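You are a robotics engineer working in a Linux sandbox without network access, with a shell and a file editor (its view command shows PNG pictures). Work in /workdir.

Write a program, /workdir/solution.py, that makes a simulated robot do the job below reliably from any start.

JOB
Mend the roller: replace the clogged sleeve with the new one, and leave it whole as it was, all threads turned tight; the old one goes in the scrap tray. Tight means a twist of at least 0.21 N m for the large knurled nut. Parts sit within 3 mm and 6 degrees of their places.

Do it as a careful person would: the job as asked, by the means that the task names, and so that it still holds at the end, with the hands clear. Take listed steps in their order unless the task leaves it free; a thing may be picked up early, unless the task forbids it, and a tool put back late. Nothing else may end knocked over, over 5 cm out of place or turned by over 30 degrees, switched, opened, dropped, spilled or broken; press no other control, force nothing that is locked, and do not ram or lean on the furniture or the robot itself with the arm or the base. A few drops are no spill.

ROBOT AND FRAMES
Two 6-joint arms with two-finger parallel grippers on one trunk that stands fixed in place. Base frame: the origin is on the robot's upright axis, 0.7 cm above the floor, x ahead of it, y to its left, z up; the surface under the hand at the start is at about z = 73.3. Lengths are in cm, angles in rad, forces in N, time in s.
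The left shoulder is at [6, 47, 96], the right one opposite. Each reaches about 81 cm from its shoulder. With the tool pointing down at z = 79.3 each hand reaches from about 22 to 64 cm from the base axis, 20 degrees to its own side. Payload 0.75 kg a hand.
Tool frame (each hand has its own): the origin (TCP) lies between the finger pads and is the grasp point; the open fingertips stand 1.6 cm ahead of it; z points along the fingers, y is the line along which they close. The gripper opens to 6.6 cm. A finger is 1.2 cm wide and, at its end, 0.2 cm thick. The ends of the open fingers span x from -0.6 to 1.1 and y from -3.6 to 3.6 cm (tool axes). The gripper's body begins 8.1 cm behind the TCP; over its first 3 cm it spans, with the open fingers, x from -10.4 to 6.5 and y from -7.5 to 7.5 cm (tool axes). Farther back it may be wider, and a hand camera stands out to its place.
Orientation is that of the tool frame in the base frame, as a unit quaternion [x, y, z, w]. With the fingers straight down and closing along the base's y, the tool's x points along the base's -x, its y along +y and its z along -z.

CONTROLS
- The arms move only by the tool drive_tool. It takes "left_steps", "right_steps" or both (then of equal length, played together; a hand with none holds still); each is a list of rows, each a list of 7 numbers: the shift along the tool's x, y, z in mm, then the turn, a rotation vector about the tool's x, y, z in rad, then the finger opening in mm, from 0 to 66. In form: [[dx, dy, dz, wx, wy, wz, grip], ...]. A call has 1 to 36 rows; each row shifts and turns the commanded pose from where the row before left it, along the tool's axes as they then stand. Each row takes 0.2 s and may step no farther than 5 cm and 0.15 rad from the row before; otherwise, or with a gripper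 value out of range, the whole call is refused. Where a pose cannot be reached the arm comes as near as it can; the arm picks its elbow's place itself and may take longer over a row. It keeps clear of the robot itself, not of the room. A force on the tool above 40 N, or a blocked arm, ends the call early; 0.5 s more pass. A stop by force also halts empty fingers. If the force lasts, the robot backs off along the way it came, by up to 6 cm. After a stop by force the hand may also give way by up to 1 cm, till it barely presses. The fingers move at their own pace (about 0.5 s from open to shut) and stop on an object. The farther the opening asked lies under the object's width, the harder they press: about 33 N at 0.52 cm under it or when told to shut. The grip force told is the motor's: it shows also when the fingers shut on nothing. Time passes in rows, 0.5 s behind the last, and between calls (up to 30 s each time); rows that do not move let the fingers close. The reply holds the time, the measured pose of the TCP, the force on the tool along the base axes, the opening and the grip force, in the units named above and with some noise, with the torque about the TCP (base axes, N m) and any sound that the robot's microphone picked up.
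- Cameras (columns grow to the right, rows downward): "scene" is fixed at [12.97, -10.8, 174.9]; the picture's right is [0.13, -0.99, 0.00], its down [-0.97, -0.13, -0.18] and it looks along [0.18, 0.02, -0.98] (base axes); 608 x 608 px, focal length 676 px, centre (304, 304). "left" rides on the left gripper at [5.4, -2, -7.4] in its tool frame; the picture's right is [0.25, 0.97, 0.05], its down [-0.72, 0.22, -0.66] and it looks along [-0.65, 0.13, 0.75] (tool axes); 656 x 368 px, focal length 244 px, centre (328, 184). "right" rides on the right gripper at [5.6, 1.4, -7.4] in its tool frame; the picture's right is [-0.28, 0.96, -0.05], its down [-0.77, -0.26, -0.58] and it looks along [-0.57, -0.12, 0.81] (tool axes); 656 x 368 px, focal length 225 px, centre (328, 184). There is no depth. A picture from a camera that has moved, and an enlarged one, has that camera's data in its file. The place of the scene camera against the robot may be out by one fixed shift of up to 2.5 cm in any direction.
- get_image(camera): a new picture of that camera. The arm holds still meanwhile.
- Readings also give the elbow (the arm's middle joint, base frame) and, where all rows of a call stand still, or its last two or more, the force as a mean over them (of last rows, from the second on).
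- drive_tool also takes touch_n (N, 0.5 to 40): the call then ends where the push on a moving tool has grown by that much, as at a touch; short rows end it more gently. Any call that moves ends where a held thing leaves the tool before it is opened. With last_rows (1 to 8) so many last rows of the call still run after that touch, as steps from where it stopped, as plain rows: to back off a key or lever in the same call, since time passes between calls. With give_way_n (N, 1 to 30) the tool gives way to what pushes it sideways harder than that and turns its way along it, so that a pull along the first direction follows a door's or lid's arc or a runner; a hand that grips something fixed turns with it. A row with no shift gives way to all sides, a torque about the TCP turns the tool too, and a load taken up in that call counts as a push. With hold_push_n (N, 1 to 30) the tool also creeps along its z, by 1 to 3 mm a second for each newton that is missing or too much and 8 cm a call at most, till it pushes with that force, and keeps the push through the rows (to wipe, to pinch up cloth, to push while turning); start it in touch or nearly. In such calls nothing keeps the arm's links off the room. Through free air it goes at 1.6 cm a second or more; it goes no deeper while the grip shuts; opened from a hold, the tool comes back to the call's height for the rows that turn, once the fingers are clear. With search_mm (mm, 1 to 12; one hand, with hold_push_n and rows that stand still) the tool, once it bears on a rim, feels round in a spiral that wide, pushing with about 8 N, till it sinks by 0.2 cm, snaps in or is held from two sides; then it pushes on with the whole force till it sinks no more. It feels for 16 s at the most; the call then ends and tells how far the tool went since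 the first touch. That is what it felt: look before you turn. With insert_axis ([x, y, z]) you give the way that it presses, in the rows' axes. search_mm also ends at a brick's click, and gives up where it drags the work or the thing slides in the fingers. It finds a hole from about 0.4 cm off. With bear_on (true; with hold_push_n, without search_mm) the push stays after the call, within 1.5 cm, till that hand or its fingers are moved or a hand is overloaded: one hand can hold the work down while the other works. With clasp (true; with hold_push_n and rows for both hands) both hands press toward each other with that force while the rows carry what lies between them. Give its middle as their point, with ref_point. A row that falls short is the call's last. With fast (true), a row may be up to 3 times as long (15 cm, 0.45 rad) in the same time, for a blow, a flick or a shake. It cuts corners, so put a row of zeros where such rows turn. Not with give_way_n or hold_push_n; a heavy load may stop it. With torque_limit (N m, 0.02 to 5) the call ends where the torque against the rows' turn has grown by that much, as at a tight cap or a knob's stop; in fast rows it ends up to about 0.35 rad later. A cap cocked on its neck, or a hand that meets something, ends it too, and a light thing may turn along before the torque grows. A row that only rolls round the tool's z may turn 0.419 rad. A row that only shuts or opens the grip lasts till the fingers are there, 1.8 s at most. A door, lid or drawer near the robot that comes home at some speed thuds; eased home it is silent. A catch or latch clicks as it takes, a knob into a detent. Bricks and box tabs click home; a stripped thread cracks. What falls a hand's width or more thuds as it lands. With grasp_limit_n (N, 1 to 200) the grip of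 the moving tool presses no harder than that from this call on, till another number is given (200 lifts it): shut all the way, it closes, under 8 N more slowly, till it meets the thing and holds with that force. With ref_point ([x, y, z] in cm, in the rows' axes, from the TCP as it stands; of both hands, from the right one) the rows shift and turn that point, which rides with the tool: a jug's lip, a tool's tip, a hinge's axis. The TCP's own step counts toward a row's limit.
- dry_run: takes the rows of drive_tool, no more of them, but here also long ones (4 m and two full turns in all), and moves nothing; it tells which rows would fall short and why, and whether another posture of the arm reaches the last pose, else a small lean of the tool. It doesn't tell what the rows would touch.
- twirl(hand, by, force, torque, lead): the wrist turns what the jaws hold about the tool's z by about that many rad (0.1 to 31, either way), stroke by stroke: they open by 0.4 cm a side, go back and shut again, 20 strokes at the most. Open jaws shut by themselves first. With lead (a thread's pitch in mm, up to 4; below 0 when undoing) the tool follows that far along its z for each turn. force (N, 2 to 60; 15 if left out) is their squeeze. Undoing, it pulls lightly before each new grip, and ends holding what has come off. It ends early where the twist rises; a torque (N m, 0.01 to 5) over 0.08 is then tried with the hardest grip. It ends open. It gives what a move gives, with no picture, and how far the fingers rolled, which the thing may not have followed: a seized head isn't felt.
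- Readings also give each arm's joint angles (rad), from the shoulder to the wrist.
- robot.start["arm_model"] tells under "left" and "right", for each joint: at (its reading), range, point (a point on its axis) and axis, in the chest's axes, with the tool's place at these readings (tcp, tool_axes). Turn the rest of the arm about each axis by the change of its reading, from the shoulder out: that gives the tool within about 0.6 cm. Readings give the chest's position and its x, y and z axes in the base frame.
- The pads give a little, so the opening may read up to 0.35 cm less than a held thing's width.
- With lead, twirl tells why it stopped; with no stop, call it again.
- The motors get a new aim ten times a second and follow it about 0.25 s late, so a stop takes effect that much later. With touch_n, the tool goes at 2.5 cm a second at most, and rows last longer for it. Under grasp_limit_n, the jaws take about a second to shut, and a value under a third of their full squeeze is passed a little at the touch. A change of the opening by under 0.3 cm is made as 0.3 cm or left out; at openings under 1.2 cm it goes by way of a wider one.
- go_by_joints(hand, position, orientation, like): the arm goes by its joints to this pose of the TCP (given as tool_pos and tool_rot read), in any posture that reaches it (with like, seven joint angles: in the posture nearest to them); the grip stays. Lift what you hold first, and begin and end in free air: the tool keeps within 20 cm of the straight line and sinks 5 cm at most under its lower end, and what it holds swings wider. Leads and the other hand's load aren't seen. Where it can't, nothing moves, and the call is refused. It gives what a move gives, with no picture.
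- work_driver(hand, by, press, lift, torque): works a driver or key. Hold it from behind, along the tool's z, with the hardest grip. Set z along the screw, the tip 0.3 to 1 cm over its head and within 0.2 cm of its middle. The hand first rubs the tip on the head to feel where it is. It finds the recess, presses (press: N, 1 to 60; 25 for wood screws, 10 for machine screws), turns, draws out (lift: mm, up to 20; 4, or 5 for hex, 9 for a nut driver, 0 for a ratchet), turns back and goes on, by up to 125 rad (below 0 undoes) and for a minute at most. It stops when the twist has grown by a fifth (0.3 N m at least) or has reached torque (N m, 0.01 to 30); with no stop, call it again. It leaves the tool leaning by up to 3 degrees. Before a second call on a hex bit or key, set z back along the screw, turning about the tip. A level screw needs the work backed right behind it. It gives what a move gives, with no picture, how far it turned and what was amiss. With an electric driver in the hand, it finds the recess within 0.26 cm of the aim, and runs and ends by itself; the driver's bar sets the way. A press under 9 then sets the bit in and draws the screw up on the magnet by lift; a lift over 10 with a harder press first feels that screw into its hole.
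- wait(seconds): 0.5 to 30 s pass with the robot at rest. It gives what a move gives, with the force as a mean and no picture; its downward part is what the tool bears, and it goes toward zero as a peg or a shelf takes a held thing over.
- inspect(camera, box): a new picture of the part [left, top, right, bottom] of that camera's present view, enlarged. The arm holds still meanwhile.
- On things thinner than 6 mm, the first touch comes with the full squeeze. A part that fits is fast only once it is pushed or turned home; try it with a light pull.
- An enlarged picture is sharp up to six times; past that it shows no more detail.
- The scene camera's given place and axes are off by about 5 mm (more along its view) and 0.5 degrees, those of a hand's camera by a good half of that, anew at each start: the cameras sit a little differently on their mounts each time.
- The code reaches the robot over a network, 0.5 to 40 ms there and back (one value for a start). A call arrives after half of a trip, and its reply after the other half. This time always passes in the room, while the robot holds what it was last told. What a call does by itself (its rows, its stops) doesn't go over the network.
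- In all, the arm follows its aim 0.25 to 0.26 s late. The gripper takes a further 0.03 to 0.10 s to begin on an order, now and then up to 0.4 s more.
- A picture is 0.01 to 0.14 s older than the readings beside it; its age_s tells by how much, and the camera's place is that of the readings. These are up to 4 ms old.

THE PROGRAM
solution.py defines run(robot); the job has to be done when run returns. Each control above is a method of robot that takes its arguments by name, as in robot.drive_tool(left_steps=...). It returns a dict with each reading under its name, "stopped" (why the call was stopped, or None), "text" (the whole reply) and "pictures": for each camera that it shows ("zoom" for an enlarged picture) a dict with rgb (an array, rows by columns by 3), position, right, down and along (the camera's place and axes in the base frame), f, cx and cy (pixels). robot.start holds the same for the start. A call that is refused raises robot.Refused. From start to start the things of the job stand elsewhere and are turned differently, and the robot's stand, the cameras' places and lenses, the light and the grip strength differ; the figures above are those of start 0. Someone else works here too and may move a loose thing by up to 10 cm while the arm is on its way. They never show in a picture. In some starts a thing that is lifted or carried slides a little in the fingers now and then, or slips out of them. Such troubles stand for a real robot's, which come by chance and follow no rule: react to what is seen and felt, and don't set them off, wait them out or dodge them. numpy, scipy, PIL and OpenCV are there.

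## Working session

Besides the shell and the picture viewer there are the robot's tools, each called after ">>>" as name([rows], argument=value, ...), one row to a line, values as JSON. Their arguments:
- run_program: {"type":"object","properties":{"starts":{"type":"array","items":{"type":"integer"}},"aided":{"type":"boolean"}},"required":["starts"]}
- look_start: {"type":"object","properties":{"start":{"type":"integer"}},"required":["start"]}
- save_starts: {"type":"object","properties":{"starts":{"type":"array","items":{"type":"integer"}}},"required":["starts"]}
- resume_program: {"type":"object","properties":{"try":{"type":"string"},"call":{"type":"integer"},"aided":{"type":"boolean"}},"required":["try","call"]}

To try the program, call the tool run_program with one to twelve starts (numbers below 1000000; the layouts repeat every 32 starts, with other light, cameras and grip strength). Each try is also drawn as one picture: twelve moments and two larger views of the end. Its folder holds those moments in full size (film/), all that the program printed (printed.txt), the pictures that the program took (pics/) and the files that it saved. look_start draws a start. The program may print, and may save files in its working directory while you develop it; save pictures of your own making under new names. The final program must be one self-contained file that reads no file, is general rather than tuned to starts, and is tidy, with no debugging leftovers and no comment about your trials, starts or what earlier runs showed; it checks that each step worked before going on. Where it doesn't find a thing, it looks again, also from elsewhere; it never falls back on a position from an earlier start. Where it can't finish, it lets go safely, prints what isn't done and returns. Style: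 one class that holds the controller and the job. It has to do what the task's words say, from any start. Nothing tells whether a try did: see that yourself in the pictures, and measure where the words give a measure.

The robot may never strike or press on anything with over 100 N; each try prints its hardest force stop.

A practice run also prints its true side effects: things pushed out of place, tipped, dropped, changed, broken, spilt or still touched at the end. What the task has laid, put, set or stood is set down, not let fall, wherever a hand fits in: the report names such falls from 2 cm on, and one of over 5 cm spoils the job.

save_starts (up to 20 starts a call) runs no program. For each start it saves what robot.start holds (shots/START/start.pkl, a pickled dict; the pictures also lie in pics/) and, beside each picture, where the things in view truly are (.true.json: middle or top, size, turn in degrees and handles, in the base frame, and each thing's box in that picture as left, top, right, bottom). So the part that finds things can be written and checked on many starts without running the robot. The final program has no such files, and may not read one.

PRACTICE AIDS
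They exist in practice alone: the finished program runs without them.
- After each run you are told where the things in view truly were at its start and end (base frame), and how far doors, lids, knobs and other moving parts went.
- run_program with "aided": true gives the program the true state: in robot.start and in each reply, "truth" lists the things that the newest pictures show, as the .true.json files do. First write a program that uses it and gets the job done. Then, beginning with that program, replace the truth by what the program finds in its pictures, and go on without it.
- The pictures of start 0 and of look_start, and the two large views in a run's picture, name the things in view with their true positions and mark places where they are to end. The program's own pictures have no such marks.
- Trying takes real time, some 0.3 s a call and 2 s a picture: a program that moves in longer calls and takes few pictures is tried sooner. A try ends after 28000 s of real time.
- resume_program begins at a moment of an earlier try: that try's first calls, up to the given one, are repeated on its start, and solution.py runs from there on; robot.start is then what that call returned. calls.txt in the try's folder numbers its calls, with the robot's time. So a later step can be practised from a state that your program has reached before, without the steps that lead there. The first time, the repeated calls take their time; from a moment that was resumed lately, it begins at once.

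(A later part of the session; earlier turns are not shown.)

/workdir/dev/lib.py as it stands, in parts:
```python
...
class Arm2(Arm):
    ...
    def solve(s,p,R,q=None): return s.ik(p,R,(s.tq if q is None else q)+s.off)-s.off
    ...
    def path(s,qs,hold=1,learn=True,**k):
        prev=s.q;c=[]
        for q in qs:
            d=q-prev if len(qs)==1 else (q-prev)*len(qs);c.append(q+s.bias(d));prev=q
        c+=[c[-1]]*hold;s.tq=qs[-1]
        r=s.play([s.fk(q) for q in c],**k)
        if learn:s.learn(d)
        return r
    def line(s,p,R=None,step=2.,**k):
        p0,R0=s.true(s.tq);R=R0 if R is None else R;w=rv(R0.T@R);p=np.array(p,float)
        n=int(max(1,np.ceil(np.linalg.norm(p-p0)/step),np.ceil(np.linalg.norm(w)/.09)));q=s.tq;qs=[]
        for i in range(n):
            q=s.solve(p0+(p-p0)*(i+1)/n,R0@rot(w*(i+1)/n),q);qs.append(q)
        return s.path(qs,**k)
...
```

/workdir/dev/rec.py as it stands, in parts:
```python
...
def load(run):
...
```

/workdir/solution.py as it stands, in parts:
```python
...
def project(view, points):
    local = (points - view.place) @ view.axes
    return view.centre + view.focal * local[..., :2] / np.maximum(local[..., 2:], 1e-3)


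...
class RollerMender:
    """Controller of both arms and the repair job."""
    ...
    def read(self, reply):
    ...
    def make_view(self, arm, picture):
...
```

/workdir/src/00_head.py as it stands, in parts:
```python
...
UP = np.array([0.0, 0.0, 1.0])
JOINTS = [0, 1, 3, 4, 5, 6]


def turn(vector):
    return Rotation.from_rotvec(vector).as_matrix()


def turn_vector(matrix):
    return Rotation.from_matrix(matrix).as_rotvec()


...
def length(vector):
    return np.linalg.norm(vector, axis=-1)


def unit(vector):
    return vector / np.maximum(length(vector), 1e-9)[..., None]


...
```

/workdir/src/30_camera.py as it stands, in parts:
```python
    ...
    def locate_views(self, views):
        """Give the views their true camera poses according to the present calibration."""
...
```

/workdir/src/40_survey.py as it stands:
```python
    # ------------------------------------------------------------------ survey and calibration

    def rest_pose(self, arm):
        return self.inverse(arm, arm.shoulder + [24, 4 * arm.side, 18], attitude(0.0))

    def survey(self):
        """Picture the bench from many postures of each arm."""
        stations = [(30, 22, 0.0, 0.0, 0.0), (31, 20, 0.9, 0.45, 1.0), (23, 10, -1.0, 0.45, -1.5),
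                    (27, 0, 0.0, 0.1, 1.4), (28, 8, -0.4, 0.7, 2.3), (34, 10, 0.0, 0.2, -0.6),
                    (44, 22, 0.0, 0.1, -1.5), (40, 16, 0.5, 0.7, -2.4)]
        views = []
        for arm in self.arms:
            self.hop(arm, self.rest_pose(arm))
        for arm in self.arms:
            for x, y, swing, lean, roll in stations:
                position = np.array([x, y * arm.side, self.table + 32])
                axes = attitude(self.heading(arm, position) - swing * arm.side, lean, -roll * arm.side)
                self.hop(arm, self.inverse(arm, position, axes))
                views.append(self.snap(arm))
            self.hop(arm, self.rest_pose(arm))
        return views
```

>>> run_program(starts=[4,9,12,15,16,24,26,29], aided=true)

```text
start 4: the program ran to its end; ended at 45 s after 36 calls; force stops 0; side effects: none; picture: runs/022_start4/film.png
truly, at the start (base frame, cm): new sleeve middle [48.0, -21.4, 80.2], turned -70.0 degrees; blue end disc middle [40.5, -9.8, 89.8], turned -88.0 degrees; steel bush middle [40.5, -9.8, 91.5], turned -88.0 degrees; large knurled nut middle [40.5, -9.8, 93.0], turned -88.0 degrees; black tip cap middle [40.5, -9.8, 95.3], turned -88.0 degrees; clogged sleeve middle [40.5, -9.8, 85.1], turned -88.0 degrees; scrap top [28.2, -28.0, 75.8], turned 176.0 degrees; paint roller frame middle [40.2, -2.3, 85.3], turned -88.0 degrees; scrap tray middle [28.2, -28.0, 76.7], turned 176.0 degrees; roller job board middle [35.6, -9.1, 75.0], turned -93.0 degrees
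truly, at the end (base frame, cm): blue end disc middle [40.5, -9.8, 80.3], turned -88.0 degrees; new sleeve middle [48.0, -21.4, 80.2], turned -70.0 degrees; blue end disc middle [40.5, -9.8, 89.8], turned -88.0 degrees; steel bush middle [40.5, -9.8, 91.5], turned -88.0 degrees; large knurled nut middle [40.5, -9.8, 93.0], turned -88.0 degrees; black tip cap middle [40.5, -9.8, 95.3], turned -88.0 degrees; clogged sleeve middle [40.5, -9.8, 85.1], turned -88.0 degrees; scrap top [28.2, -28.0, 75.8], turned 176.0 degrees; scrap tray middle [28.2, -28.0, 76.7], turned 176.0 degrees

start 9: the program ran to its end; ended at 44 s after 36 calls; force stops 0; side effects: none; picture: runs/022_start9/film.png
truly, at the start (base frame, cm): blue end disc middle [41.1, -9.1, 80.0], turned -86.0 degrees; new sleeve middle [50.3, -20.5, 80.0], turned -135.0 degrees; blue end disc middle [41.1, -9.1, 89.4], turned -86.0 degrees; steel bush middle [41.1, -9.1, 91.0], turned -86.0 degrees; large knurled nut middle [41.1, -9.1, 92.8], turned -33.0 degrees; black tip cap middle [41.1, -9.1, 94.8], turned -86.0 degrees; clogged sleeve middle [41.1, -9.1, 84.7], turned -86.0 degrees; scrap top [27.7, -29.2, 75.6], turned 92.0 degrees; paint roller frame middle [40.6, -1.7, 85.0], turned -86.0 degrees; roller job board middle [35.7, -9.2, 74.8], turned -91.0 degrees; scrap tray middle [27.7, -29.2, 76.4], turned 92.0 degrees
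truly, at the end (base frame, cm): blue end disc middle [41.1, -9.1, 80.0], turned -86.0 degrees; new sleeve middle [50.3, -20.5, 80.0], turned -135.0 degrees; blue end disc middle [41.1, -9.1, 89.4], turned -86.0 degrees; steel bush middle [41.1, -9.1, 91.0], turned -86.0 degrees; large knurled nut middle [41.1, -9.1, 92.8], turned -33.0 degrees; black tip cap middle [41.1, -9.1, 94.8], turned -86.0 degrees; clogged sleeve middle [41.1, -9.1, 84.7], turned -86.0 degrees; scrap top [27.7, -29.2, 75.6], turned 92.0 degrees; scrap tray middle [27.7, -29.2, 76.4], turned 92.0 degrees

start 12: the program ran to its end; ended at 45 s after 36 calls; force stops 0; side effects: none; picture: runs/022_start12/film.png
truly, at the start (base frame, cm): new sleeve middle [48.4, -32.2, 79.0], turned -174.0 degrees; blue end disc middle [45.0, -7.7, 88.5], turned -84.0 degrees; steel bush middle [45.0, -7.7, 90.1], turned -84.0 degrees; large knurled nut middle [45.0, -7.7, 91.7], turned -84.0 degrees; black tip cap middle [45.0, -7.7, 93.9], turned -84.0 degrees; clogged sleeve middle [45.0, -7.7, 83.8], turned -84.0 degrees; scrap top [30.6, -27.0, 74.6], turned 84.0 degrees; scrap tray middle [30.6, -27.0, 75.4], turned 84.0 degrees; paint roller frame middle [44.3, -0.3, 84.0], turned -84.0 degrees; roller job board middle [40.9, -8.3, 73.8], turned -96.0 degrees
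truly, at the end (base frame, cm): blue end disc middle [45.0, -7.7, 79.1], turned -84.0 degrees; new sleeve middle [48.4, -32.2, 79.0], turned -174.0 degrees; blue end disc middle [45.0, -7.7, 88.5], turned -84.0 degrees; steel bush middle [45.0, -7.7, 90.1], turned -84.0 degrees; large knurled nut middle [45.0, -7.7, 91.7], turned -84.0 degrees; black tip cap middle [45.0, -7.7, 93.9], turned -84.0 degrees; clogged sleeve middle [45.0, -7.7, 83.8], turned -84.0 degrees; scrap top [30.6, -27.0, 74.6], turned 84.0 degrees

start 15: the program ran to its end; ended at 45 s after 36 calls; force stops 0; side effects: none; picture: runs/022_start15/film.png
truly, at the start (base frame, cm): new sleeve middle [45.1, -21.4, 80.8], turned -49.0 degrees; blue end disc middle [39.1, -0.3, 91.1], turned -81.0 degrees; steel bush middle [39.1, -0.3, 92.9], turned -81.0 degrees; large knurled nut middle [39.1, -0.3, 94.7], turned 174.0 degrees; black tip cap middle [39.1, -0.3, 97.0], turned -81.0 degrees; clogged sleeve middle [39.1, -0.3, 86.0], turned -81.0 degrees; scrap top [30.1, -16.7, 76.0], turned 99.0 degrees; paint roller frame middle [37.8, 7.7, 86.3], turned -81.0 degrees; scrap tray middle [30.1, -16.7, 76.7], turned 99.0 degrees; roller job board middle [36.4, 0.5, 75.1], turned -86.0 degrees
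truly, at the end (base frame, cm): blue end disc middle [39.1, -0.3, 80.9], turned -81.0 degrees; new sleeve middle [45.1, -21.4, 80.8], turned -49.0 degrees; blue end disc middle [39.1, -0.3, 91.1], turned -81.0 degrees; steel bush middle [39.1, -0.3, 92.9], turned -81.0 degrees; large knurled nut middle [39.1, -0.3, 94.7], turned 174.0 degrees; black tip cap middle [39.1, -0.3, 97.0], turned -81.0 degrees; clogged sleeve middle [39.1, -0.3, 86.0], turned -81.0 degrees; scrap top [30.1, -16.7, 76.0], turned 99.0 degrees

start 16: the program ran to its end; ended at 43 s after 36 calls; force stops 0; side effects: none; picture: runs/022_start16/film.png
truly, at the start (base frame, cm): blue end disc middle [51.0, 14.8, 81.0], turned -68.0 degrees; new sleeve middle [52.7, -0.1, 80.9], turned -61.0 degrees; blue end disc middle [51.0, 14.8, 91.6], turned -68.0 degrees; steel bush middle [51.0, 14.8, 93.5], turned -68.0 degrees; large knurled nut middle [51.0, 14.8, 95.2], turned -68.0 degrees; black tip cap middle [51.0, 14.8, 97.7], turned -68.0 degrees; clogged sleeve middle [51.0, 14.8, 86.3], turned -68.0 degrees; scrap top [37.3, -4.8, 75.9], turned 105.0 degrees; paint roller frame middle [47.8, 22.5, 86.6], turned -68.0 degrees
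truly, at the end (base frame, cm): blue end disc middle [51.0, 14.8, 81.0], turned -68.0 degrees; new sleeve middle [52.7, -0.1, 80.9], turned -61.0 degrees; blue end disc middle [51.0, 14.8, 91.6], turned -68.0 degrees; steel bush middle [51.0, 14.8, 93.5], turned -68.0 degrees; large knurled nut middle [51.0, 14.8, 95.2], turned -68.0 degrees; black tip cap middle [51.0, 14.8, 97.7], turned -68.0 degrees; clogged sleeve middle [51.0, 14.8, 86.3], turned -68.0 degrees; scrap top [37.3, -4.8, 75.9], turned 105.0 degrees

start 24: the program ran to its end; ended at 45 s after 36 calls; force stops 0; side effects: none; picture: runs/022_start24/film.png
truly, at the start (base frame, cm): blue end disc middle [42.5, 7.9, 80.5], turned -54.0 degrees; new sleeve middle [57.9, 4.2, 80.4], turned -79.0 degrees; blue end disc middle [42.5, 7.9, 91.0], turned -54.0 degrees; steel bush middle [42.5, 7.9, 92.8], turned -54.0 degrees; large knurled nut middle [42.5, 7.9, 94.5], turned -54.0 degrees; black tip cap middle [42.5, 7.9, 97.0], turned -54.0 degrees; clogged sleeve middle [42.5, 7.9, 85.7], turned -54.0 degrees; scrap top [49.0, -10.8, 75.4], turned 132.0 degrees; paint roller frame middle [37.6, 14.6, 86.0], turned -54.0 degrees; roller job board middle [40.5, 5.9, 74.6], turned -43.0 degrees; roller leaflet middle [55.4, 35.1, 87.5], turned -40.0 degrees; scrap tray middle [49.0, -10.8, 76.2], turned 132.0 degrees
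truly, at the end (base frame, cm): blue end disc middle [42.5, 7.9, 80.5], turned -54.0 degrees; new sleeve middle [57.9, 4.2, 80.4], turned -79.0 degrees; blue end disc middle [42.5, 7.9, 91.0], turned -54.0 degrees; steel bush middle [42.5, 7.9, 92.8], turned -54.0 degrees; large knurled nut middle [42.5, 7.9, 94.5], turned -54.0 degrees; black tip cap middle [42.5, 7.9, 97.0], turned -54.0 degrees; clogged sleeve middle [42.5, 7.9, 85.7], turned -54.0 degrees; scrap top [49.0, -10.8, 75.4], turned 132.0 degrees; roller leaflet middle [55.4, 35.1, 87.5], turned -40.0 degrees

start 26: the program ran to its end; ended at 45 s after 36 calls; force stops 0; side effects: none; picture: runs/022_start26/film.png
truly, at the start (base frame, cm): new sleeve middle [44.0, -25.2, 79.4], turned 154.0 degrees; blue end disc middle [40.6, 0.9, 89.9], turned -91.0 degrees; steel bush middle [40.6, 0.9, 91.7], turned -91.0 degrees; large knurled nut middle [40.6, 0.9, 93.4], turned -91.0 degrees; black tip cap middle [40.6, 0.9, 95.8], turned -91.0 degrees; clogged sleeve middle [40.6, 0.9, 84.7], turned -91.0 degrees; scrap top [25.2, -22.6, 74.5], turned 91.0 degrees; paint roller frame middle [40.7, 9.1, 84.9], turned -91.0 degrees; roller job board middle [34.9, -2.8, 73.6], turned -96.0 degrees; scrap tray middle [25.2, -22.6, 75.2], turned 91.0 degrees
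truly, at the end (base frame, cm): blue end disc middle [40.6, 0.9, 79.5], turned -91.0 degrees; new sleeve middle [44.0, -25.2, 79.4], turned 154.0 degrees; blue end disc middle [40.6, 0.9, 89.9], turned -91.0 degrees; steel bush middle [40.6, 0.9, 91.7], turned -91.0 degrees; large knurled nut middle [40.6, 0.9, 93.4], turned -91.0 degrees; black tip cap middle [40.6, 0.9, 95.8], turned -91.0 degrees; clogged sleeve middle [40.6, 0.9, 84.7], turned -91.0 degrees; scrap top [25.2, -22.6, 74.5], turned 91.0 degrees

start 29: the program ran to its end; ended at 45 s after 36 calls; force stops 0; side effects: none; picture: runs/022_start29/film.png
truly, at the start (base frame, cm): blue end disc middle [38.3, 4.4, 80.0], turned -89.0 degrees; new sleeve middle [35.8, -13.1, 79.9], turned 164.0 degrees; blue end disc middle [38.3, 4.3, 89.2], turned -89.0 degrees; steel bush middle [38.3, 4.3, 90.8], turned -89.0 degrees; large knurled nut middle [38.3, 4.4, 92.3], turned -89.0 degrees; black tip cap middle [38.3, 4.4, 94.5], turned -89.0 degrees; clogged sleeve middle [38.3, 4.3, 84.6], turned -89.0 degrees; scrap top [25.8, -15.6, 75.7], turned 85.0 degrees; paint roller frame middle [38.2, 11.6, 84.9], turned -89.0 degrees; scrap tray middle [25.8, -15.6, 76.5], turned 85.0 degrees; roller job board middle [34.9, 1.8, 74.8], turned -95.0 degrees; roller leaflet middle [67.8, 9.2, 87.6], turned -84.0 degrees
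truly, at the end (base frame, cm): blue end disc middle [38.3, 4.4, 80.0], turned -89.0 degrees; new sleeve middle [35.8, -13.1, 79.9], turned 164.0 degrees; blue end disc middle [38.3, 4.3, 89.2], turned -89.0 degrees; steel bush middle [38.3, 4.3, 90.8], turned -89.0 degrees; large knurled nut middle [38.3, 4.4, 92.3], turned -89.0 degrees; black tip cap middle [38.3, 4.4, 94.5], turned -89.0 degrees; clogged sleeve middle [38.3, 4.3, 84.6], turned -89.0 degrees; scrap top [25.8, -15.6, 75.7], turned 85.0 degrees
```

```bash
cd /workdir && cat > dev/off.py <<'EOF'
import pickle,types,glob,sys,time
sys.path.insert(0,'/workdir/dev')
from rec import load
exec(compile(''.join(open(f).read() for f in sorted(glob.glob('/workdir/src/*.py'))),'/workdir/solution.py','exec'))
def truth(L,upto=None):
    T={}
    for n,k,d in L[:upto]:
        for t in d.get('truth') or []:
            nm=t['name']
            if nm=='blue end disc' and t['tilt']<20 and 78.5<t['centre'][2]<82.5: nm='lower disc'
            T[nm]=t
    return T
def views(run):
    L=load(run);m=RollerMender(types.SimpleNamespace(start=L[0][2]));V=[]
    for i,(n,k,d) in enumerate(L):
        if 'left_tool_pos' in d:m.read(d)
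        if n in('get_image','inspect') and k['camera']!='scene':
            V.append(m.make_view(m.arms[k['camera']=='right'],next(iter(d['pictures'].values()))));V[-1].i=i;V[-1].zoom=n=='inspect'
    return m,V,L
def mont(ims,cols,fn='/workdir/dev/m.png',sc=1):
    h=max(i.shape[0] for i in ims);w=max(i.shape[1] for i in ims);W=np.zeros((h*-(-len(ims)//cols),w*cols,3),np.uint8)
    for k,i in enumerate(ims): W[h*(k//cols):,w*(k%cols):][:i.shape[0],:i.shape[1]]=i if i.ndim==3 else i[...,None]
    cv2.imwrite(fn,cv2.resize(W,None,fx=sc,fy=sc,interpolation=cv2.INTER_AREA)[...,::-1])
def gam(im,g=.55): return (255*(im/255.)**g).astype(np.uint8)
EOF
cat > /tmp/a.py <<'EOF'
exec(open('dev/off.py').read())
F=np.array([[-.6,0,1.6],[.6,0,1.6],[-.6,.25,1.6],[.6,.25,1.6],[-2,0,-5],[1.6,0,-5],[-2,2.6,-3.5],[1.6,2.6,-3.5]])
ims=[]
for r in ['021_start0','022_start4','022_start9']:
    m,V,L=views(r)
    for a in m.arms:
        W=[v for v in V if v.arm is a];v=W[0];im=gam(np.mean([x.rgb for x in W],0))
        for s in(1,-1):
            P=(F+[0,v.width/2,0])*[1,s,1];uv=project(v,v.tool[0]+P@v.tool[1].T)
            for i,j in[(0,1),(0,4),(1,5),(2,6),(3,7),(4,5),(4,6),(5,7),(6,7)]:cv2.line(im,tuple(uv[i].astype(int)),tuple(uv[j].astype(int)),(255,0,0) if i%2 else (0,255,0),1)
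        ims.append(im)
mont(ims,2,sc=1.2)
EOF
python3 /tmp/a.py
```

```text
(no output)
```

View /workdir/dev/m.png

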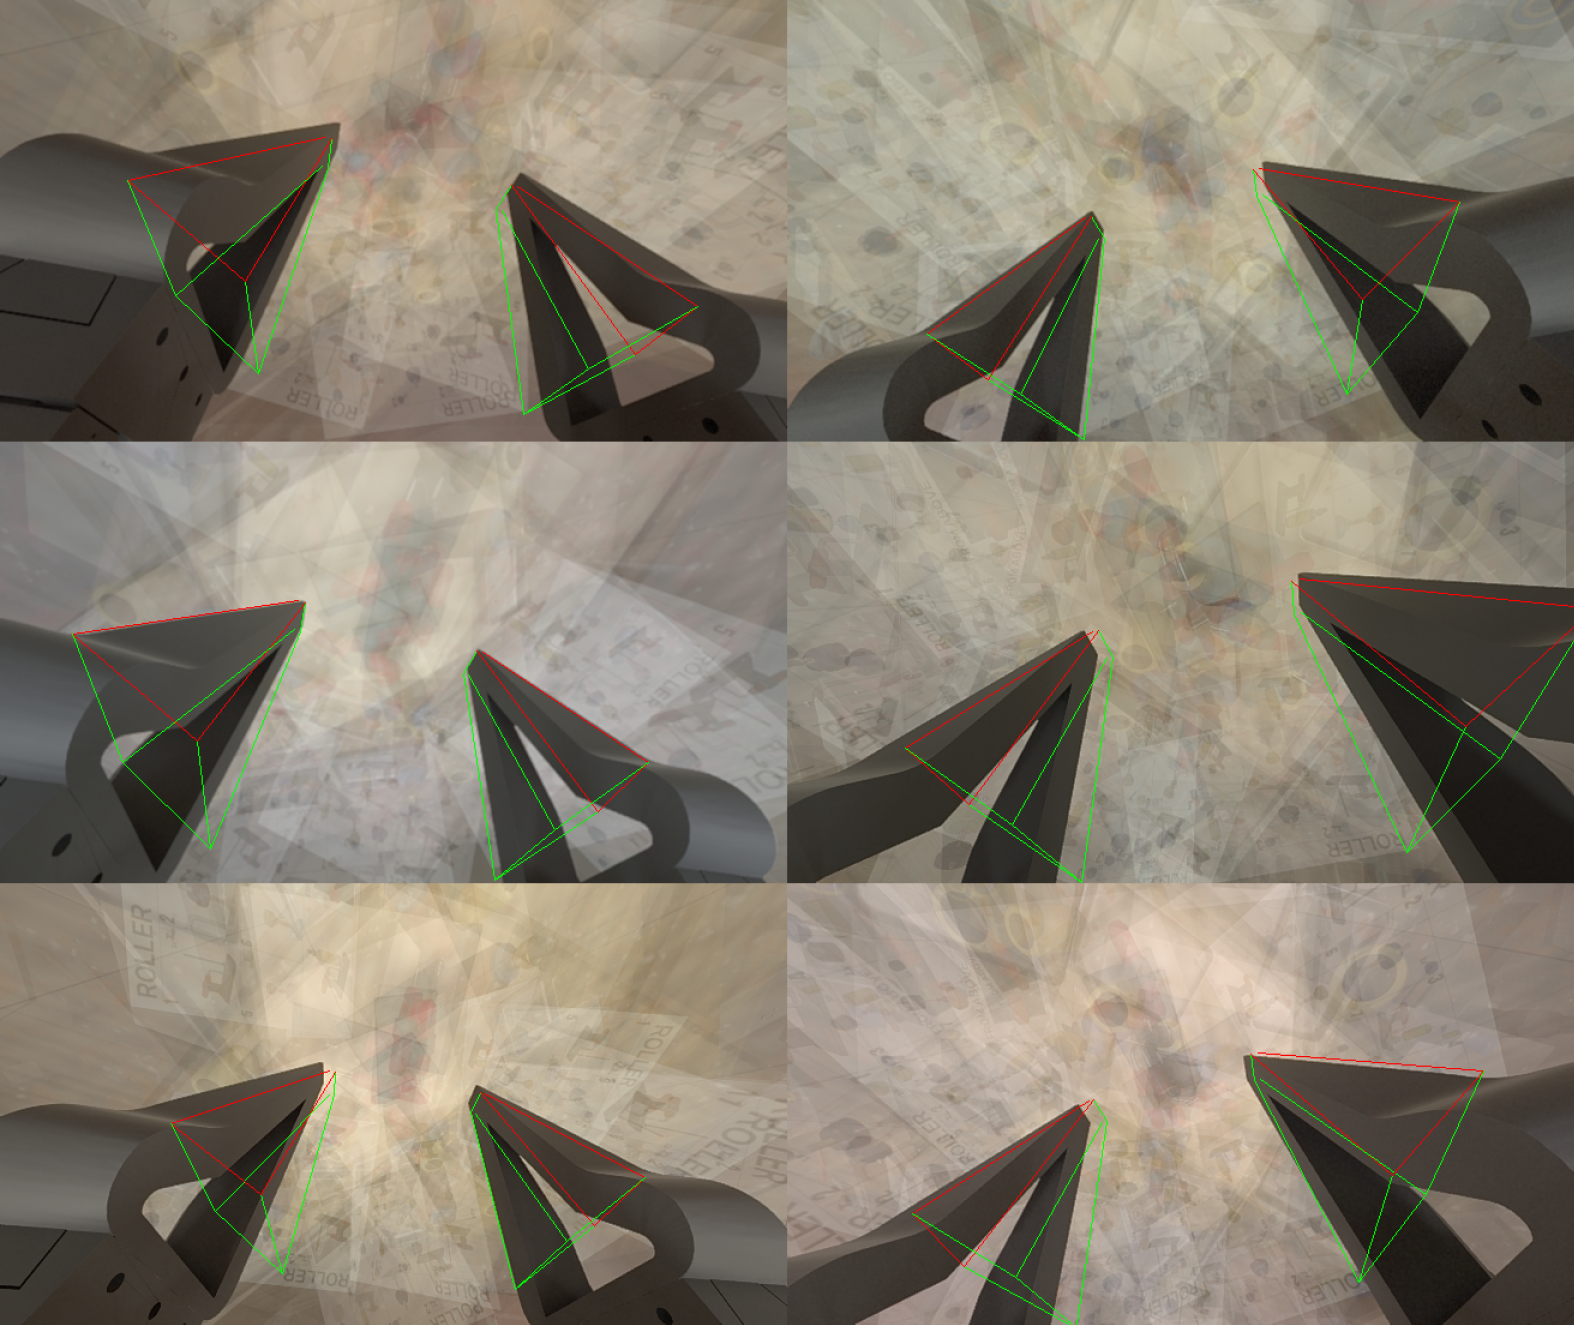

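```bash
cd /workdir && python3 - <<'EOF'
s=open('src/00_head.py').read()
s=s.replace('''JOINTS = [0, 1, 3, 4, 5, 6]
''','''JOINTS = [0, 1, 3, 4, 5, 6]
# Hull of one finger in tool axes, y counted from its pad.
FINGER = np.array([[-0.6, 0, 1.6], [0.6, 0, 1.6], [-0.6, 0.25, 1.6], [0.6, 0.25, 1.6],
                   [-1.9, 0, -7.2], [2.4, 0, -6.5], [-1.9, 4.3, -7.2], [2.6, 4.3, -6.3]])
BOARD_THICKNESS = 0.9
MAP_CORNER, MAP_SHAPE, MAP_CELL = np.array([12.0, -57.0]), (440, 760), 0.15
''')
open('src/00_head.py','w').write(s)
EOF
cat >> src/30_camera.py <<'EOF'
    @staticmethod
    def finger_points(width):
        """Hull corners of both fingers in tool axes."""
        return (FINGER + [0, width / 2, 0]) * np.array([[[1, 1, 1]], [[1, -1, 1]]])

    def open_pixels(self, view, margin):
        """Mask of the pixels that lie more than margin (rad) clear of the fingers."""
        mask = np.ones(view.rgb.shape[:2], np.uint8)
        for finger in self.finger_points(view.width):
            outline = cv2.convexHull(project(view, view.tool[0] + finger @ view.tool[1].T).clip(-3e4, 3e4).astype(np.int32))
            cv2.fillConvexPoly(mask, outline, 0)
            cv2.polylines(mask, [outline], True, 0, int(2 * margin * view.focal) + 1)
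        return mask

    @staticmethod
    def map_points(cells, height):
        """Base frame points of map cells given as (column, row)."""
        return np.concatenate([MAP_CORNER + MAP_CELL * cells[..., ::-1], np.full_like(cells[..., :1], height)], -1)

    def from_above(self, view, height):
        """The picture laid onto a level plane, and the mask of the cells that it shows well."""
        points = self.map_points(np.dstack(np.indices(MAP_SHAPE, float)[::-1]), height)
        pixels = project(view, points).clip(-9, 9999).astype(np.float32)
        shown = cv2.remap(self.open_pixels(view, 0.04), pixels, None, cv2.INTER_NEAREST)
        shown[length(points - view.place) > 1.9 * (view.place[2] - height)] = 0
        return cv2.remap(view.rgb, pixels, None, cv2.INTER_CUBIC), shown

EOF
cat >> src/40_survey.py <<'EOF'
    def texture(self, view):
        """Fine detail of the bench from above, freed of light and shade, and where it is valid."""
        picture, shown = self.from_above(view, self.table)
        level, weight = np.log(picture + np.float32(15)), shown.astype(np.float32)
        fine, broad = (cv2.GaussianBlur(level * weight[..., None], (0, 0), sigma)
                       / (cv2.GaussianBlur(weight, (0, 0), sigma)[..., None] + 1e-6) for sigma in (1.1, 4.0))
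        detail = 128 + 127 * np.tanh(6 * (fine - broad) * weight[..., None])
        return detail.astype(np.uint8), cv2.erode(shown, np.ones((15, 15), np.uint8), borderValue=0)

    def coarse_matches(self, views):
        sift = cv2.SIFT_create(500, contrastThreshold=0.03)
        found = []
        for view in views:
            detail, valid = self.texture(view)
            grey = cv2.cvtColor(detail, cv2.COLOR_RGB2GRAY)
            spots = {key.pt for key in sift.detect(grey, valid)}
            keys, words = sift.compute(grey, [cv2.KeyPoint(x, y, 5.0, 0.0) for x, y in spots])
            found.append((np.array([key.pt for key in keys]), words))
        for (i, (here, words)), (j, (there, others)) in combinations(enumerate(found), 2):
            if min(len(here), len(there)) < 10:
                continue
            alike = (unit(words) @ unit(others).T) * (length(here[:, None] - there) < 12 / MAP_CELL)
            best = alike.argmax(1)
            keep = (alike.argmax(0)[best] == np.arange(len(here))) & (alike.max(1) > 0.85)
            if keep.sum() >= 8:
                here, there = here[keep], there[best[keep]]
                agree = cv2.estimateAffine2D(here, there, ransacReprojThreshold=5)[1][:, 0] > 0
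                if agree.sum() >= 8:
                    yield i, j, here[agree], there[agree]

    def fine_matches(self, views):
        found = []
        for view in views:
            detail, valid = self.texture(view)
            grey = cv2.cvtColor(detail, cv2.COLOR_RGB2GRAY)
            corners = cv2.goodFeaturesToTrack(grey, 500, 0.004, 9, mask=valid, blockSize=9)
            found.append((detail, valid, np.zeros((0, 2), np.float32) if corners is None else corners[:, 0]))
        for (i, (detail, _, here)), (j, (other, valid, _)) in combinations(enumerate(found), 2):
            here = here[valid[here[:, 1].astype(int), here[:, 0].astype(int)] > 0]
            if len(here):
                there, followed, _ = cv2.calcOpticalFlowPyrLK(detail, other, here, None, winSize=(17, 17), maxLevel=1)
                keep = [k for k in np.flatnonzero((followed[:, 0] > 0) & (length(here - there) < 9))
                        if cv2.matchTemplate(cv2.getRectSubPix(detail, (17, 17), here[k].tolist()),
                                             cv2.getRectSubPix(other, (17, 17), there[k].tolist()),
                                             cv2.TM_CCOEFF_NORMED)[0, 0] > 0.8]
                yield i, j, here[keep].astype(float), there[keep].astype(float)

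    def adjust(self, views, matches, tolerances):
        """Fit joint offsets, camera mounts and the bench's height so that matched spots coincide."""
        owners, pixels = [], []
        for i, j, here, there in matches:
            owners.append(np.tile([i, j], (len(here), 1)))
            pixels.append(np.stack([(project(views[k], self.map_points(cells, self.table)) - views[k].centre)
                                    / views[k].focal for k, cells in ((i, here), (j, there))], 1))
        if not owners:
            return 0
        owners, pixels = np.concatenate(owners), np.concatenate(pixels)
        sights = np.concatenate([pixels, np.ones_like(pixels[..., :1])], -1)
        spread = np.r_[np.tile([0.03, 0.01, 0.01, 0.06, 0.06, 0.06, 0.3, 0.3, 0.3, 0.006, 0.006, 0.006], 2), 1.5]
        prior = np.r_[np.zeros(24), self.table]

        def gaps(values):
            for arm, own in zip(self.arms, values[:24].reshape(2, 12)):
                arm.offset, arm.mount_error = own[:6].copy(), own[6:].copy()
            self.table = values[24]
            self.locate_views(views)
            places = np.array([view.place for view in views])[owners]
            ray = np.einsum("nkij,nkj->nki", np.array([view.axes for view in views])[owners], sights)
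            slope = ray[..., :2] / ray[..., 2:]
            on_table = np.diff(places[..., :2] + slope * (self.table - places[..., 2:]), axis=1)[:, 0]
            on_board = on_table + BOARD_THICKNESS * (slope[:, 1] - slope[:, 0])
            return np.where(1.3 * length(on_board)[:, None] < length(on_table)[:, None], on_board, on_table)

        def residuals(values, tolerance):
            gap = gaps(values) / tolerance
            return np.r_[(gap / np.sqrt(1 + length(gap) ** 2)[:, None]).ravel(), 0.7 * (values - prior) / spread]

        values = np.concatenate([np.r_[arm.offset, arm.mount_error] for arm in self.arms] + [[self.table]])
        for tolerance in tolerances:
            values = least_squares(residuals, values, x_scale=spread, max_nfev=15, ftol=1e-4, args=(tolerance,)).x
        gap = length(gaps(values))
        self.dbg = (len(gap), (gap < 0.1).sum(), (gap < 0.3).sum(), np.median(gap[gap < .3]).round(3))
        return np.bincount(owners[gap < 0.12].ravel(), minlength=len(views))

    def calibrate(self, views):
        self.adjust(views, list(self.coarse_matches(views)), (4.0, 1.5, 0.5, 0.25))
        self.adjust(views, list(self.fine_matches(views)), (0.4, 0.15))
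        return self.adjust(views, list(self.fine_matches(views)), (0.12,))

EOF
cat > /tmp/a.py <<'EOF'
exec(open('dev/off.py').read())
for r in sorted(glob.glob('runs/02[12]*')):
    m,V,L=views(r[5:]);T=truth(L);t=time.time();print(r,T['roller job board']['foot_top_z'])
    def sh(c):print('  ',m.dbg,'%.2f'%m.table,*[(np.degrees(a.offset),a.mount_error[:3]) for a in m.arms],c.min(),'%.1f'%(time.time()-t))
    sh(m.adjust(V,list(m.coarse_matches(V)),(4,1.5,.5,.25)))
    m.adjust(V,list(m.fine_matches(V)),(.4,.15))
    sh(m.adjust(V,list(m.fine_matches(V)),(.12,)))
EOF
python3 /tmp/a.py | sed 's/array//g; s/np.[a-z]*64//g; s/  */ /g; s/ ,/,/g'
```

```text
runs/021_start0 [73.3, 74.2]
 (3305, (282), (1195), (0.166)) 75.31 (([ 0.02, -1.31, 0.44, -1.89, -2.44, -0.17]), ([-0.25, -0.37, -0.87])) (([ 0.11, -0.83, -0.14, 0.06, -1.2, -4.91]), ([-0.12, -0.03, -0.34])) 20 3.8
 (6524, (820), (3564), (0.169)) 74.83 (([ 0.1, -0.79, 0.14, -1.87, -2.39, -0.09]), ([-0.22, -0.35, -0.99])) (([-0.13, -0.34, -0.32, 0.07, -1.28, -4.94]), ([-0.16, -0.19, -0.42])) 28 18.3
runs/021_start1 [73.7, 74.6]
 (3079, (1193), (2239), (0.094)) 73.72 (([-0.19, 0.1, 0.1, -0.68, -0.64, -1.63]), ([-0.05, 0.03, 0.24])) (([ 1.29, 0.11, 0.25, -5.06, 0.63, -2.58]), ([-0.33, 0.02, 0.06])) 77 3.8
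 (7681, (2262), (5261), (0.112)) 73.68 (([-0.19, 0.13, 0.07, -0.64, -0.63, -1.55]), ([0.02, 0., 0.22])) (([ 1.28, 0.13, 0.25, -5.08, 0.61, -2.53]), ([-0.37, 0.01, 0.07])) 264 18.8
runs/022_start12 [73.3, 74.2]
 (3391, (527), (1770), (0.151)) 74.75 (([-0.81, -0.49, -0.29, -0.23, 0.01, 1.94]), ([ 0.06, -0.22, -0.8 ])) (([-0.15, -1.02, 0.75, -1.27, 1.91, 2.99]), ([-0.14, 0.21, -0.17])) 49 3.7
 (9701, (1825), (5499), (0.148)) 73.94 (([-0.8, -0.26, 0.05, -0.27, -0.44, 1.96]), ([-0.17, -0.29, -0.76])) (([-0.31, -0.32, 0.52, -1.2, 1.88, 3.04]), ([-0.28, 0.01, -0.24])) 43 23.8
runs/022_start15 [74.7, 75.6]
 (2576, (425), (1358), (0.141)) 76.11 (([-0.44, -0.94, 0.17, -0.46, -2.58, 0.85]), ([-0.04, -0.13, -0.16])) (([ 0.19, 0.46, -0.52, -1.5, -0.92, -0.6 ]), ([-0.28, 0.06, 0.17])) 13 4.1
 (7868, (994), (4013), (0.159)) 75.91 (([-0.44, -0.83, 0.23, -0.43, -2.62, 0.88]), ([-0.1, -0.16, -0.24])) (([ 0.17, 0.17, -0.24, -1.39, -1.09, -0.53]), ([-0.33, 0.11, 0.23])) 67 22.1
runs/022_start16 [74.6, 75.5]
 (4587, (587), (2690), (0.163)) 75.32 (([-0.66, -0.75, 1.3, -0.94, -1.97, -2.34]), ([-0.21, -0.38, 0.7 ])) (([0.04, 0.48, 0.23, 0.74, 0.28, 3.23]), ([-0.24, 0.19, -0.06])) 12 4.5
 (8756, (1305), (4736), (0.156)) 75.47 (([-0.42, -0.55, 0.88, -0.91, -1.67, -1.93]), ([-0.14, -0.26, 0.4 ])) (([-0.11, -0.7, 1.01, 0.83, -0.13, 2.99]), ([-0.21, 0.12, 0.18])) 32 22.2
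runs/022_start24 [74.2, 75.1]
 (3060, (944), (2191), (0.113)) 74.36 (([ 0.75, 0.24, -0.2, -1.21, 0.23, -2.15]), ([-0.43, -0.17, 0.96])) (([ 0.76, 0.26, -0.23, -1.02, -1.6, 0.23]), ([-0.21, 0.01, -0.41])) 47 4.2
 (6825, (1765), (4446), (0.121)) 74.37 (([ 0.8, 0.04, -0.06, -1.2, 0.19, -2.08]), ([-0.41, -0.14, 1.01])) (([ 0.73, 0.17, -0.22, -1.05, -1.6, 0.16]), ([-0.2, 0.03, -0.39])) 117 19.6
runs/022_start26 [73.2, 74.1]
 (2829, (719), (1772), (0.117)) 73.53 (([ 1.25, -0.16, 0.22, -2.39, 0.7, -0.82]), ([-0.35, -0.11, 0.37])) (([-0.42, -0.69, 0.3, 1.99, 0.28, -2.47]), ([-0.25, 0.03, 0.27])) 52 3.8
 (8599, (2100), (5412), (0.125)) 73.42 (([ 1.23, -0.26, 0.41, -2.36, 0.62, -0.95]), ([-0.29, -0.19, 0.4 ])) (([-0.39, -0.61, 0.28, 2., 0.23, -2.48]), ([-0.22, 0.04, 0.28])) 177 18.8
runs/022_start29 [74.3, 75.3]
 (3995, (1547), (2704), (0.087)) 74.63 (([-0.96, -0.31, -0.32, 0.84, -1.91, -1.15]), ([-0.01, -0.14, 0.14])) (([-0.51, 0.1, -0.27, -0.26, 0.19, -3.13]), ([ 0.48, 0.28, -0.87])) 85 3.6
 (10560, (3549), (7547), (0.106)) 74.61 (([-0.98, -0.27, -0.36, 0.84, -1.91, -1.17]), ([-0.01, -0.16, 0.12])) (([-0.55, 0.17, -0.29, -0.26, 0.2, -3.12]), ([ 0.47, 0.29, -0.94])) 225 20.9
runs/022_start4 [74.5, 75.4]
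 (3027, (1036), (1714), (0.083)) 74.54 (([ 1.19, 0.09, 0.05, -1.76, 2.03, 0.81]), ([ 0.26, -0.01, -0.26])) (([ 2.73, 0.46, -0.37, -6.31, -0.34, 2.71]), ([-0.37, -0.04, 0.71])) 38 3.7
 (6878, (3215), (5315), (0.079)) 74.59 (([ 1.14, 0.03, 0.05, -1.76, 2.04, 0.8 ]), ([ 0.24, -0.02, -0.25])) (([ 2.76, 0.35, -0.3, -6.35, -0.31, 2.76]), ([-0.41, -0.09, 0.74])) 150 14.3
runs/022_start9 [74.3, 75.2]
 (3109, (828), (1988), (0.116)) 74.54 (([-1.26, 0.46, -0.36, 3.44, 1.94, 0.04]), ([-0.21, 0.44, -0.01])) (([ 0.61, -0.02, -0.05, -1.25, 1.84, -1.4 ]), ([-0.01, 0.33, 0.44])) 72 3.8
 (10753, (3649), (8366), (0.112)) 74.49 (([-1.29, 0.55, -0.43, 3.45, 1.92, 0.07]), ([-0.25, 0.42, 0.01])) (([ 0.58, 0.09, -0.07, -1.23, 1.83, -1.3 ]), ([-0.05, 0.35, 0.44])) 218 19.7
```

```bash
cd /workdir && cat > dev/free.py <<'EOF'
exec(open('dev/off.py').read())
for r in sys.argv[1:]:
    m,V,L=views(r);V=V[:16];T=truth(L);m.calibrate(V);print(r,m.dbg,m.table,T['roller job board']['foot_top_z'])
    M=list(m.fine_matches(V));ow=[];px=[]
    for i,j,a,b in M:
        ow.append(np.tile([i,j],(len(a),1)));px.append(np.stack([(project(V[k],m.map_points(c,m.table))-V[k].centre)/V[k].focal for k,c in((i,a),(j,b))],1))
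    ow=np.concatenate(ow)[::2];px=np.concatenate(px)[::2]
    P0=np.array([v.place for v in V]);A0=np.array([v.axes for v in V]);arm=(ow>=8)*1
    def gaps(x,lens):
        y=x[:96].reshape(16,6);P=(P0+y[:,:3])[ow];A=(A0@turn(y[:,3:]/30))[ow]
        p=px*(1+lens*(x[96:98][arm]/30+x[98:100][arm]/30*(px**2).sum(-1)))[...,None]
        ray=np.einsum('nkij,nkj->nki',A,np.concatenate([p,np.ones_like(p[...,:1])],-1));s=ray[...,:2]/ray[...,2:]
        a=np.diff(P[...,:2]+s*(m.table-P[...,2:]),axis=1)[:,0];b=a+.9*(s[:,1]-s[:,0])
        return np.where(1.3*length(b)[:,None]<length(a)[:,None],b,a)
    x=np.zeros(100)
    for lens in(0,1):
        def f(x):
            g=gaps(x,lens)/.15;return np.r_[(g/np.sqrt(1+length(g)**2)[:,None]).ravel(),x]
        x=least_squares(f,x,max_nfev=15).x;g=length(gaps(x,lens));print(len(g),(g<.1).sum(),(g<.3).sum(),np.median(g[g<.3]),x[96:]/30*100)
    for v,y in zip(V,x[:96].reshape(16,6)):
        d=L[v.i-1][2];m.read(d);print(y[:3],np.degrees(y[3:]/30),'moved',np.round((v.q-v.arm.q)*1000),L[v.i][2]['pictures'][v.arm.name].get('age_s'))
EOF
python3 dev/free.py 021_start0 022_start12
```

```text
021_start0 (6524, np.int64(820), np.int64(3564), np.float64(0.169)) 74.82639822529934 [73.3, 74.2]
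3269 1253 2405 0.09450944810105953 [0. 0. 0. 0.]
3269 1388 2449 0.08468779689282456 [-0.27 -0.44 -0.23 -0.12]
[ 0.19 -0.37 -0.44] [ 0.07 -0.01 -0.23] moved [-1.  0. -1. -0.  1. -0.] 0.127
[ 0.14 -0.62 -0.47] [0.04 0.45 0.09] moved [-0.  0. -1. -1.  1. -0.] 0.132
[ 0.5  -0.14 -0.9 ] [-0.38  0.04 -0.29] moved [-1. -1.  1.  1.  0. -1.] 0.122
[ 0.23  0.06 -0.55] [-0.11  0.11 -0.05] moved [ 0. -0. -1. -1.  0.  0.] 0.117
[ 0.1  -0.69 -0.38] [-0.19 -0.28 -0.19] moved [ 1.  0. -0.  0. -1.  0.] 0.107
[ 0.26 -0.49 -0.41] [ 0.17 -0.01 -0.04] moved [ 0. -1.  2. -0. -0.  1.] 0.107
[-0.35 -0.74 -0.38] [ 0.22  0.53 -0.54] moved [ 0. -1.  2. -0. -0.  1.] 0.126
[-0.59 -0.69 -0.37] [ 0.56 -0.24 -0.15] moved [ 1.  0. -0.  0.  0.  2.] 0.106
[-0.12  0.43 -0.45] [-0.16 -0.41 -0.15] moved [ 1.  0. -0. -1.  1.  0.] 0.104
[ 0.01  0.58 -0.25] [ 0.1  -0.58 -0.21] moved [-0. -0.  0.  0. -1. -0.] 0.109
[ 0.17  0.41 -0.35] [ 0.29  0.1  -0.07] moved [-0.  1. -1. -1.  1. -1.] 0.109
[-0.17  0.15 -0.69] [-0.84 -0.1  -0.31] moved [-0.  0. -1.  0.  1. -0.] 0.104
[ 0.07  0.57 -0.29] [-0.35  0.44  0.02] moved [ 0.  0. -1.  0. -0.  1.] 0.127
[ 0.01  0.39 -0.37] [ 0.26 -0.19 -0.2 ] moved [-0.  0.  0.  0. -0. -0.] 0.104
[-0.33  0.45 -0.38] [-0.03 -0.32  0.25] moved [-0.  0. -0. -1. -1. -0.] 0.123
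[-0.13  0.7  -0.16] [-0.24  0.41  0.31] moved [ 1.  1. -1.  1. -1.  0.] 0.126
022_start12 (9701, np.int64(1825), np.int64(5499), np.float64(0.148)) 73.93874515292978 [73.3, 74.2]
4798 2094 3463 0.07527699638595935 [0. 0. 0. 0.]
4798 2277 3558 0.06813530230244011 [-0.2  -0.14 -0.07 -0.13]
[ 0.04 -0.26 -0.35] [ 0.08 -0.08 -0.4 ] moved [-1. -1.  2. -1. -3.  1.] 0.1
[ 0.07 -0.45 -0.38] [ 0.19  0.19 -0.18] moved [-1. -2.  3. -1. -3.  0.] 0.119
[ 0.52 -0.3  -0.21] [ 0.01 -0.27 -0.8 ] moved [-0. -2.  3.  1. -3. -1.] 0.119
[ 0.2  -0.08 -0.27] [ 0.05  0.29 -0.06] moved [-1.  2. -3.  0.  1.  0.] 0.102
[ 0.47 -0.52 -0.19] [-0.45  0.51 -0.31] moved [ 1.  1. -3. -4.  2.  3.] 0.106
[ 0.22 -0.25 -0.34] [ 0.01 -0.05 -0.51] moved [-0. -3.  5. -0. -5.  0.] 0.105
[-0.04 -0.42 -0.43] [-0.2  -0.04 -0.63] moved [ 1. -2.  3. -4. -3.  2.] 0.125
[-0.13 -0.8  -0.24] [-0.32  0.03 -0.2 ] moved [ 2.  1. -1. -4.  2.  5.] 0.115
[-0.11  0.46 -0.55] [-0.15 -0.1  -0.17] moved [-0. -1.  1.  0.  1. -1.] 0.106
[-0.11  0.66 -0.45] [ 0.03 -0.33 -0.26] moved [-2. -0.  1.  2.  1. -1.] 0.102
[ 0.03  0.35 -0.56] [ 0.03 -0.03 -0.06] moved [-1. -1.  0.  4. -0. -2.] 0.125
[-0.12 -0.07 -0.64] [-0.29  0.31 -0.18] moved [ 1.  1. -2. -0.  2.  1.] 0.108
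[ 0.09  0.16 -0.44] [ 0.07  0.14 -0.26] moved [ 1.  1. -2.  0.  4.  1.] 0.112
[-0.23  0.44 -0.5 ] [ 0.06 -0.42 -0.08] moved [-2. -1. -0.  3.  2. -2.] 0.101
[-0.48  0.55 -0.5 ] [ 0.11 -0.24 -0.11] moved [-1.  3. -4.  1.  5.  0.] 0.121
[-0.42  0.54 -0.47] [ 0.18  0.25 -0.14] moved [ 1.  0. -3. -5.  6.  6.] 0.101
```

```bash
cd /workdir && cat > dev/free.py <<'EOF'
exec(open('dev/off.py').read())
for r in sys.argv[1:]:
    m,V,L=views(r);V=V[:16];T=truth(L);m.calibrate(V);z=np.mean(T['roller job board']['foot_top_z'])-.45
    for it in range(2):
        M=list(m.fine_matches(V));ow=[];px=[]
        for i,j,a,b in M:
            ow.append(np.tile([i,j],(len(a),1)));px.append(np.stack([(project(V[k],m.map_points(c,m.table))-V[k].centre)/V[k].focal for k,c in((i,a),(j,b))],1))
        ow=np.concatenate(ow)[::2];px=np.concatenate(px)[::2]
        P0=np.array([v.place for v in V])+UP*(z-m.table);A0=np.array([v.axes for v in V]);m.table=z
        S=np.concatenate([px,np.ones_like(px[...,:1])],-1)
        def gaps(x):
            y=x.reshape(16,6);P=(P0+y[:,:3])[ow];A=(turn(y[:,3:]/30)@A0)[ow]
            ray=np.einsum('nkij,nkj->nki',A,S);s=ray[...,:2]/ray[...,2:]
            a=np.diff(P[...,:2]+s*(m.table-P[...,2:]),axis=1)[:,0];b=a+.9*(s[:,1]-s[:,0])
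            return np.where(1.3*length(b)[:,None]<length(a)[:,None],b,a)
        def f(x):
            g=gaps(x)/(.2,.1)[it];return np.r_[(g/np.sqrt(1+length(g)**2)[:,None]).ravel(),x*.3]
        R=least_squares(f,np.zeros(96),max_nfev=15);x=R.x;g=length(gaps(x));print(r,len(g),(g<.1).sum(),(g<.3).sum(),np.median(g[g<.3]))
        for v,p,a,y in zip(V,P0,A0,x.reshape(16,6)):v.place=p+y[:3];v.axes=turn(y[3:]/30)@a
    J=R.jac[:-96]
    prev=[]
    for v in V:
        k=[i for i in range(v.i-1) if 'left_tool_pos' in L[i][2]][-1];m.read(L[k][2]);prev.append(v.arm.q.copy())
    pickle.dump(dict(H=J.T@J,q=[v.q for v in V],prev=prev,P=[v.place for v in V],A=[v.axes for v in V],arms=m.arms),open(f'dev/free_{r}.pkl','wb'))
EOF
export OMP_NUM_THREADS=1 OPENBLAS_NUM_THREADS=1; python3 dev/free.py 021_start0 022_start12 021_start1 022_start4 022_start9 > /tmp/1 & python3 dev/free.py 022_start15 022_start16 022_start24 022_start26 022_start29; wait; cat /tmp/1
cat > dev/free2.py <<'EOF'
exec(open('dev/off.py').read())
F=RollerMender.forward
def grav(q):
    a=types.SimpleNamespace(shoulder=np.zeros(3),upper=1.0,fore=.55,tool=.13,crook=.196)
    z=F(a,q+1e-4*np.eye(7,6))[0][:,2];return -(z[:6]-z[6])/1e-4
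names=dict(off=6,he=6,gain=6,grav=6,back=6,gsign=6,base=5,link=3,quad=6,s5=2,axis=6)
sig=dict(off=.05,he=np.r_[[.4]*3,[.006]*3],gain=.02,grav=.05,back=.01,gsign=.01,base=np.r_[.5,.5,.5,.01,.01],link=.3,quad=.02,s5=.02,axis=.01)
def pose(arm,q,prev,th):
    g=grav(q);d=q-[-arm.side*.9,.2,1.4,0,1.3,0]
    qq=q+th['off']+th['gain']*d+th['grav']*g+th['back']*np.sign(q-prev)+th['gsign']*np.tanh(g*50)+th['quad']*d*d
    qq[5]+=th['s5']@[np.sin(q[5]),np.cos(q[5])]
    a=types.SimpleNamespace(**vars(arm));a.upper+=th['link'][0];a.fore+=th['link'][1];a.tool+=th['link'][2]
    p,R=F(a,qq);B=turn(np.r_[th['base'][3:],0]);p=arm.shoulder+B@(p-arm.shoulder)+th['base'][:3];R=B@R
    R=turn(th['axis'][:3])@R
    return p+R@(arm.mount[0]+th['he'][:3]),R@turn(th['he'][3:])@arm.mount[1]
sets=[[],['gain'],['grav'],['back'],['gsign'],['base'],['link'],['s5'],['axis'],['gain','quad'],['gain','back'],['gain','grav'],['gain','base'],['back','grav'],['back','base'],list(names)[2:]]
print(sets)
for f in sorted(glob.glob('dev/free_*.pkl')):
    D=pickle.load(open(f,'rb'))
    def res(th): 
        o=[]
        for i in range(16):
            p,R=pose(D['arms'][i//8],D['q'][i],D['prev'][i],th[i//8]);o+=[p-D['P'][i],30*turn_vector(R@D['A'][i].T)]
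        return np.concatenate(o)
    th=[{k:np.zeros(n) for k,n in names.items()} for a in range(2)]
    for t,a in zip(th,D['arms']):t['off']=a.offset.copy()
    r0=res(th);C={}
    for k,n in names.items():
        c=[]
        for a in range(2):
            for j in range(n):
                s=np.broadcast_to(sig[k],n)[j];th[a][k][j]+=s*.01;c.append((res(th)-r0)*100);th[a][k][j]-=s*.01
        C[k]=np.array(c).T
    G=np.array([np.tile([1,0,0,0,0,0],16),np.tile([0,1,0,0,0,0],16),np.concatenate([np.r_[np.cross(UP,p)/30,UP] for p in D['P']])]).T*10
    out=[]
    for S in sets:
        B=np.hstack([C[k] for k in['off','he']+S]+[G]);H=D['H'];x=-np.linalg.solve(B.T@H@B+np.eye(B.shape[1]),B.T@H@r0);e=r0+B@x;out.append(int(e@H@e))
        if S==sys.argv[1:]:xx=x[24:-3]
    print(f[-11:-4],out,xx.round(1) if sys.argv[1:] else '')
EOF
python3 dev/free2.py
```

```text
022_start15 3934 1122 2701 0.12094925541761549
022_start15 2312 782 1659 0.10971960761532946
022_start16 4459 2311 3625 0.07110894336675978
022_start16 2698 1325 2188 0.07345479675822114
022_start24 3459 1384 2538 0.08922298204523614
022_start24 2501 1081 1894 0.08469082304798292
022_start26 4321 1818 3294 0.08854815885841757
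022_start26 3396 1493 2611 0.08313885017907724
022_start29 5298 2620 4165 0.07141168655945208
022_start29 3365 1756 2761 0.0707825969390046
021_start0 3269 1530 2612 0.08270903099451117
021_start0 2546 1297 2045 0.0703458260051764
022_start12 4764 2076 3584 0.0816837261175078
022_start12 3781 1591 2858 0.08280487768963721
021_start1 3831 1622 2835 0.08521392810461481
021_start1 2896 1302 2158 0.07777232694539146
022_start4 3433 1982 2779 0.053551757224688475
022_start4 3248 1775 2622 0.056266922257055554
022_start9 5374 2857 4407 0.07075821531500216
022_start9 4292 2245 3492 0.07013165326749506
[[], ['gain'], ['grav'], ['back'], ['gsign'], ['base'], ['link'], ['s5'], ['axis'], ['gain', 'quad'], ['gain', 'back'], ['gain', 'grav'], ['gain', 'base'], ['back', 'grav'], ['back', 'base'], ['gain', 'grav', 'back', 'gsign', 'base', 'link', 'quad', 's5', 'axis']]
_start0 [6148, 2484, 1522, 3901, 2912, 4230, 5603, 6071, 4521, 1654, 1144, 898, 1869, 1144, 2803, 246] 
_start1 [878, 481, 602, 632, 712, 458, 707, 821, 626, 383, 407, 436, 352, 491, 373, 162] 
start12 [6186, 3576, 2380, 3623, 3792, 3977, 5555, 5678, 4279, 2270, 2385, 1370, 2850, 1819, 2681, 238] 
start15 [4094, 2827, 3076, 3101, 3157, 2593, 3801, 4020, 3894, 2259, 2137, 2407, 1894, 2385, 2152, 777] 
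start16 [7365, 3815, 2458, 4622, 4226, 5454, 6567, 7140, 5419, 2038, 2464, 973, 3028, 1445, 3412, 254] 
start24 [1010, 809, 542, 687, 743, 808, 956, 999, 882, 576, 551, 460, 688, 396, 626, 208] 
start26 [3080, 2372, 2647, 2455, 2529, 1933, 2737, 3072, 2097, 1830, 2015, 2182, 1621, 2052, 1657, 693] 
start29 [1761, 1300, 1255, 1347, 1325, 1265, 1588, 1722, 1559, 1094, 1122, 1095, 1111, 1132, 1018, 527] 
_start4 [737, 511, 376, 484, 517, 433, 670, 721, 498, 318, 376, 261, 363, 290, 355, 68] 
_start9 [1873, 1214, 1079, 1180, 1355, 1049, 1647, 1818, 1507, 876, 842, 645, 752, 803, 821, 125] 
```

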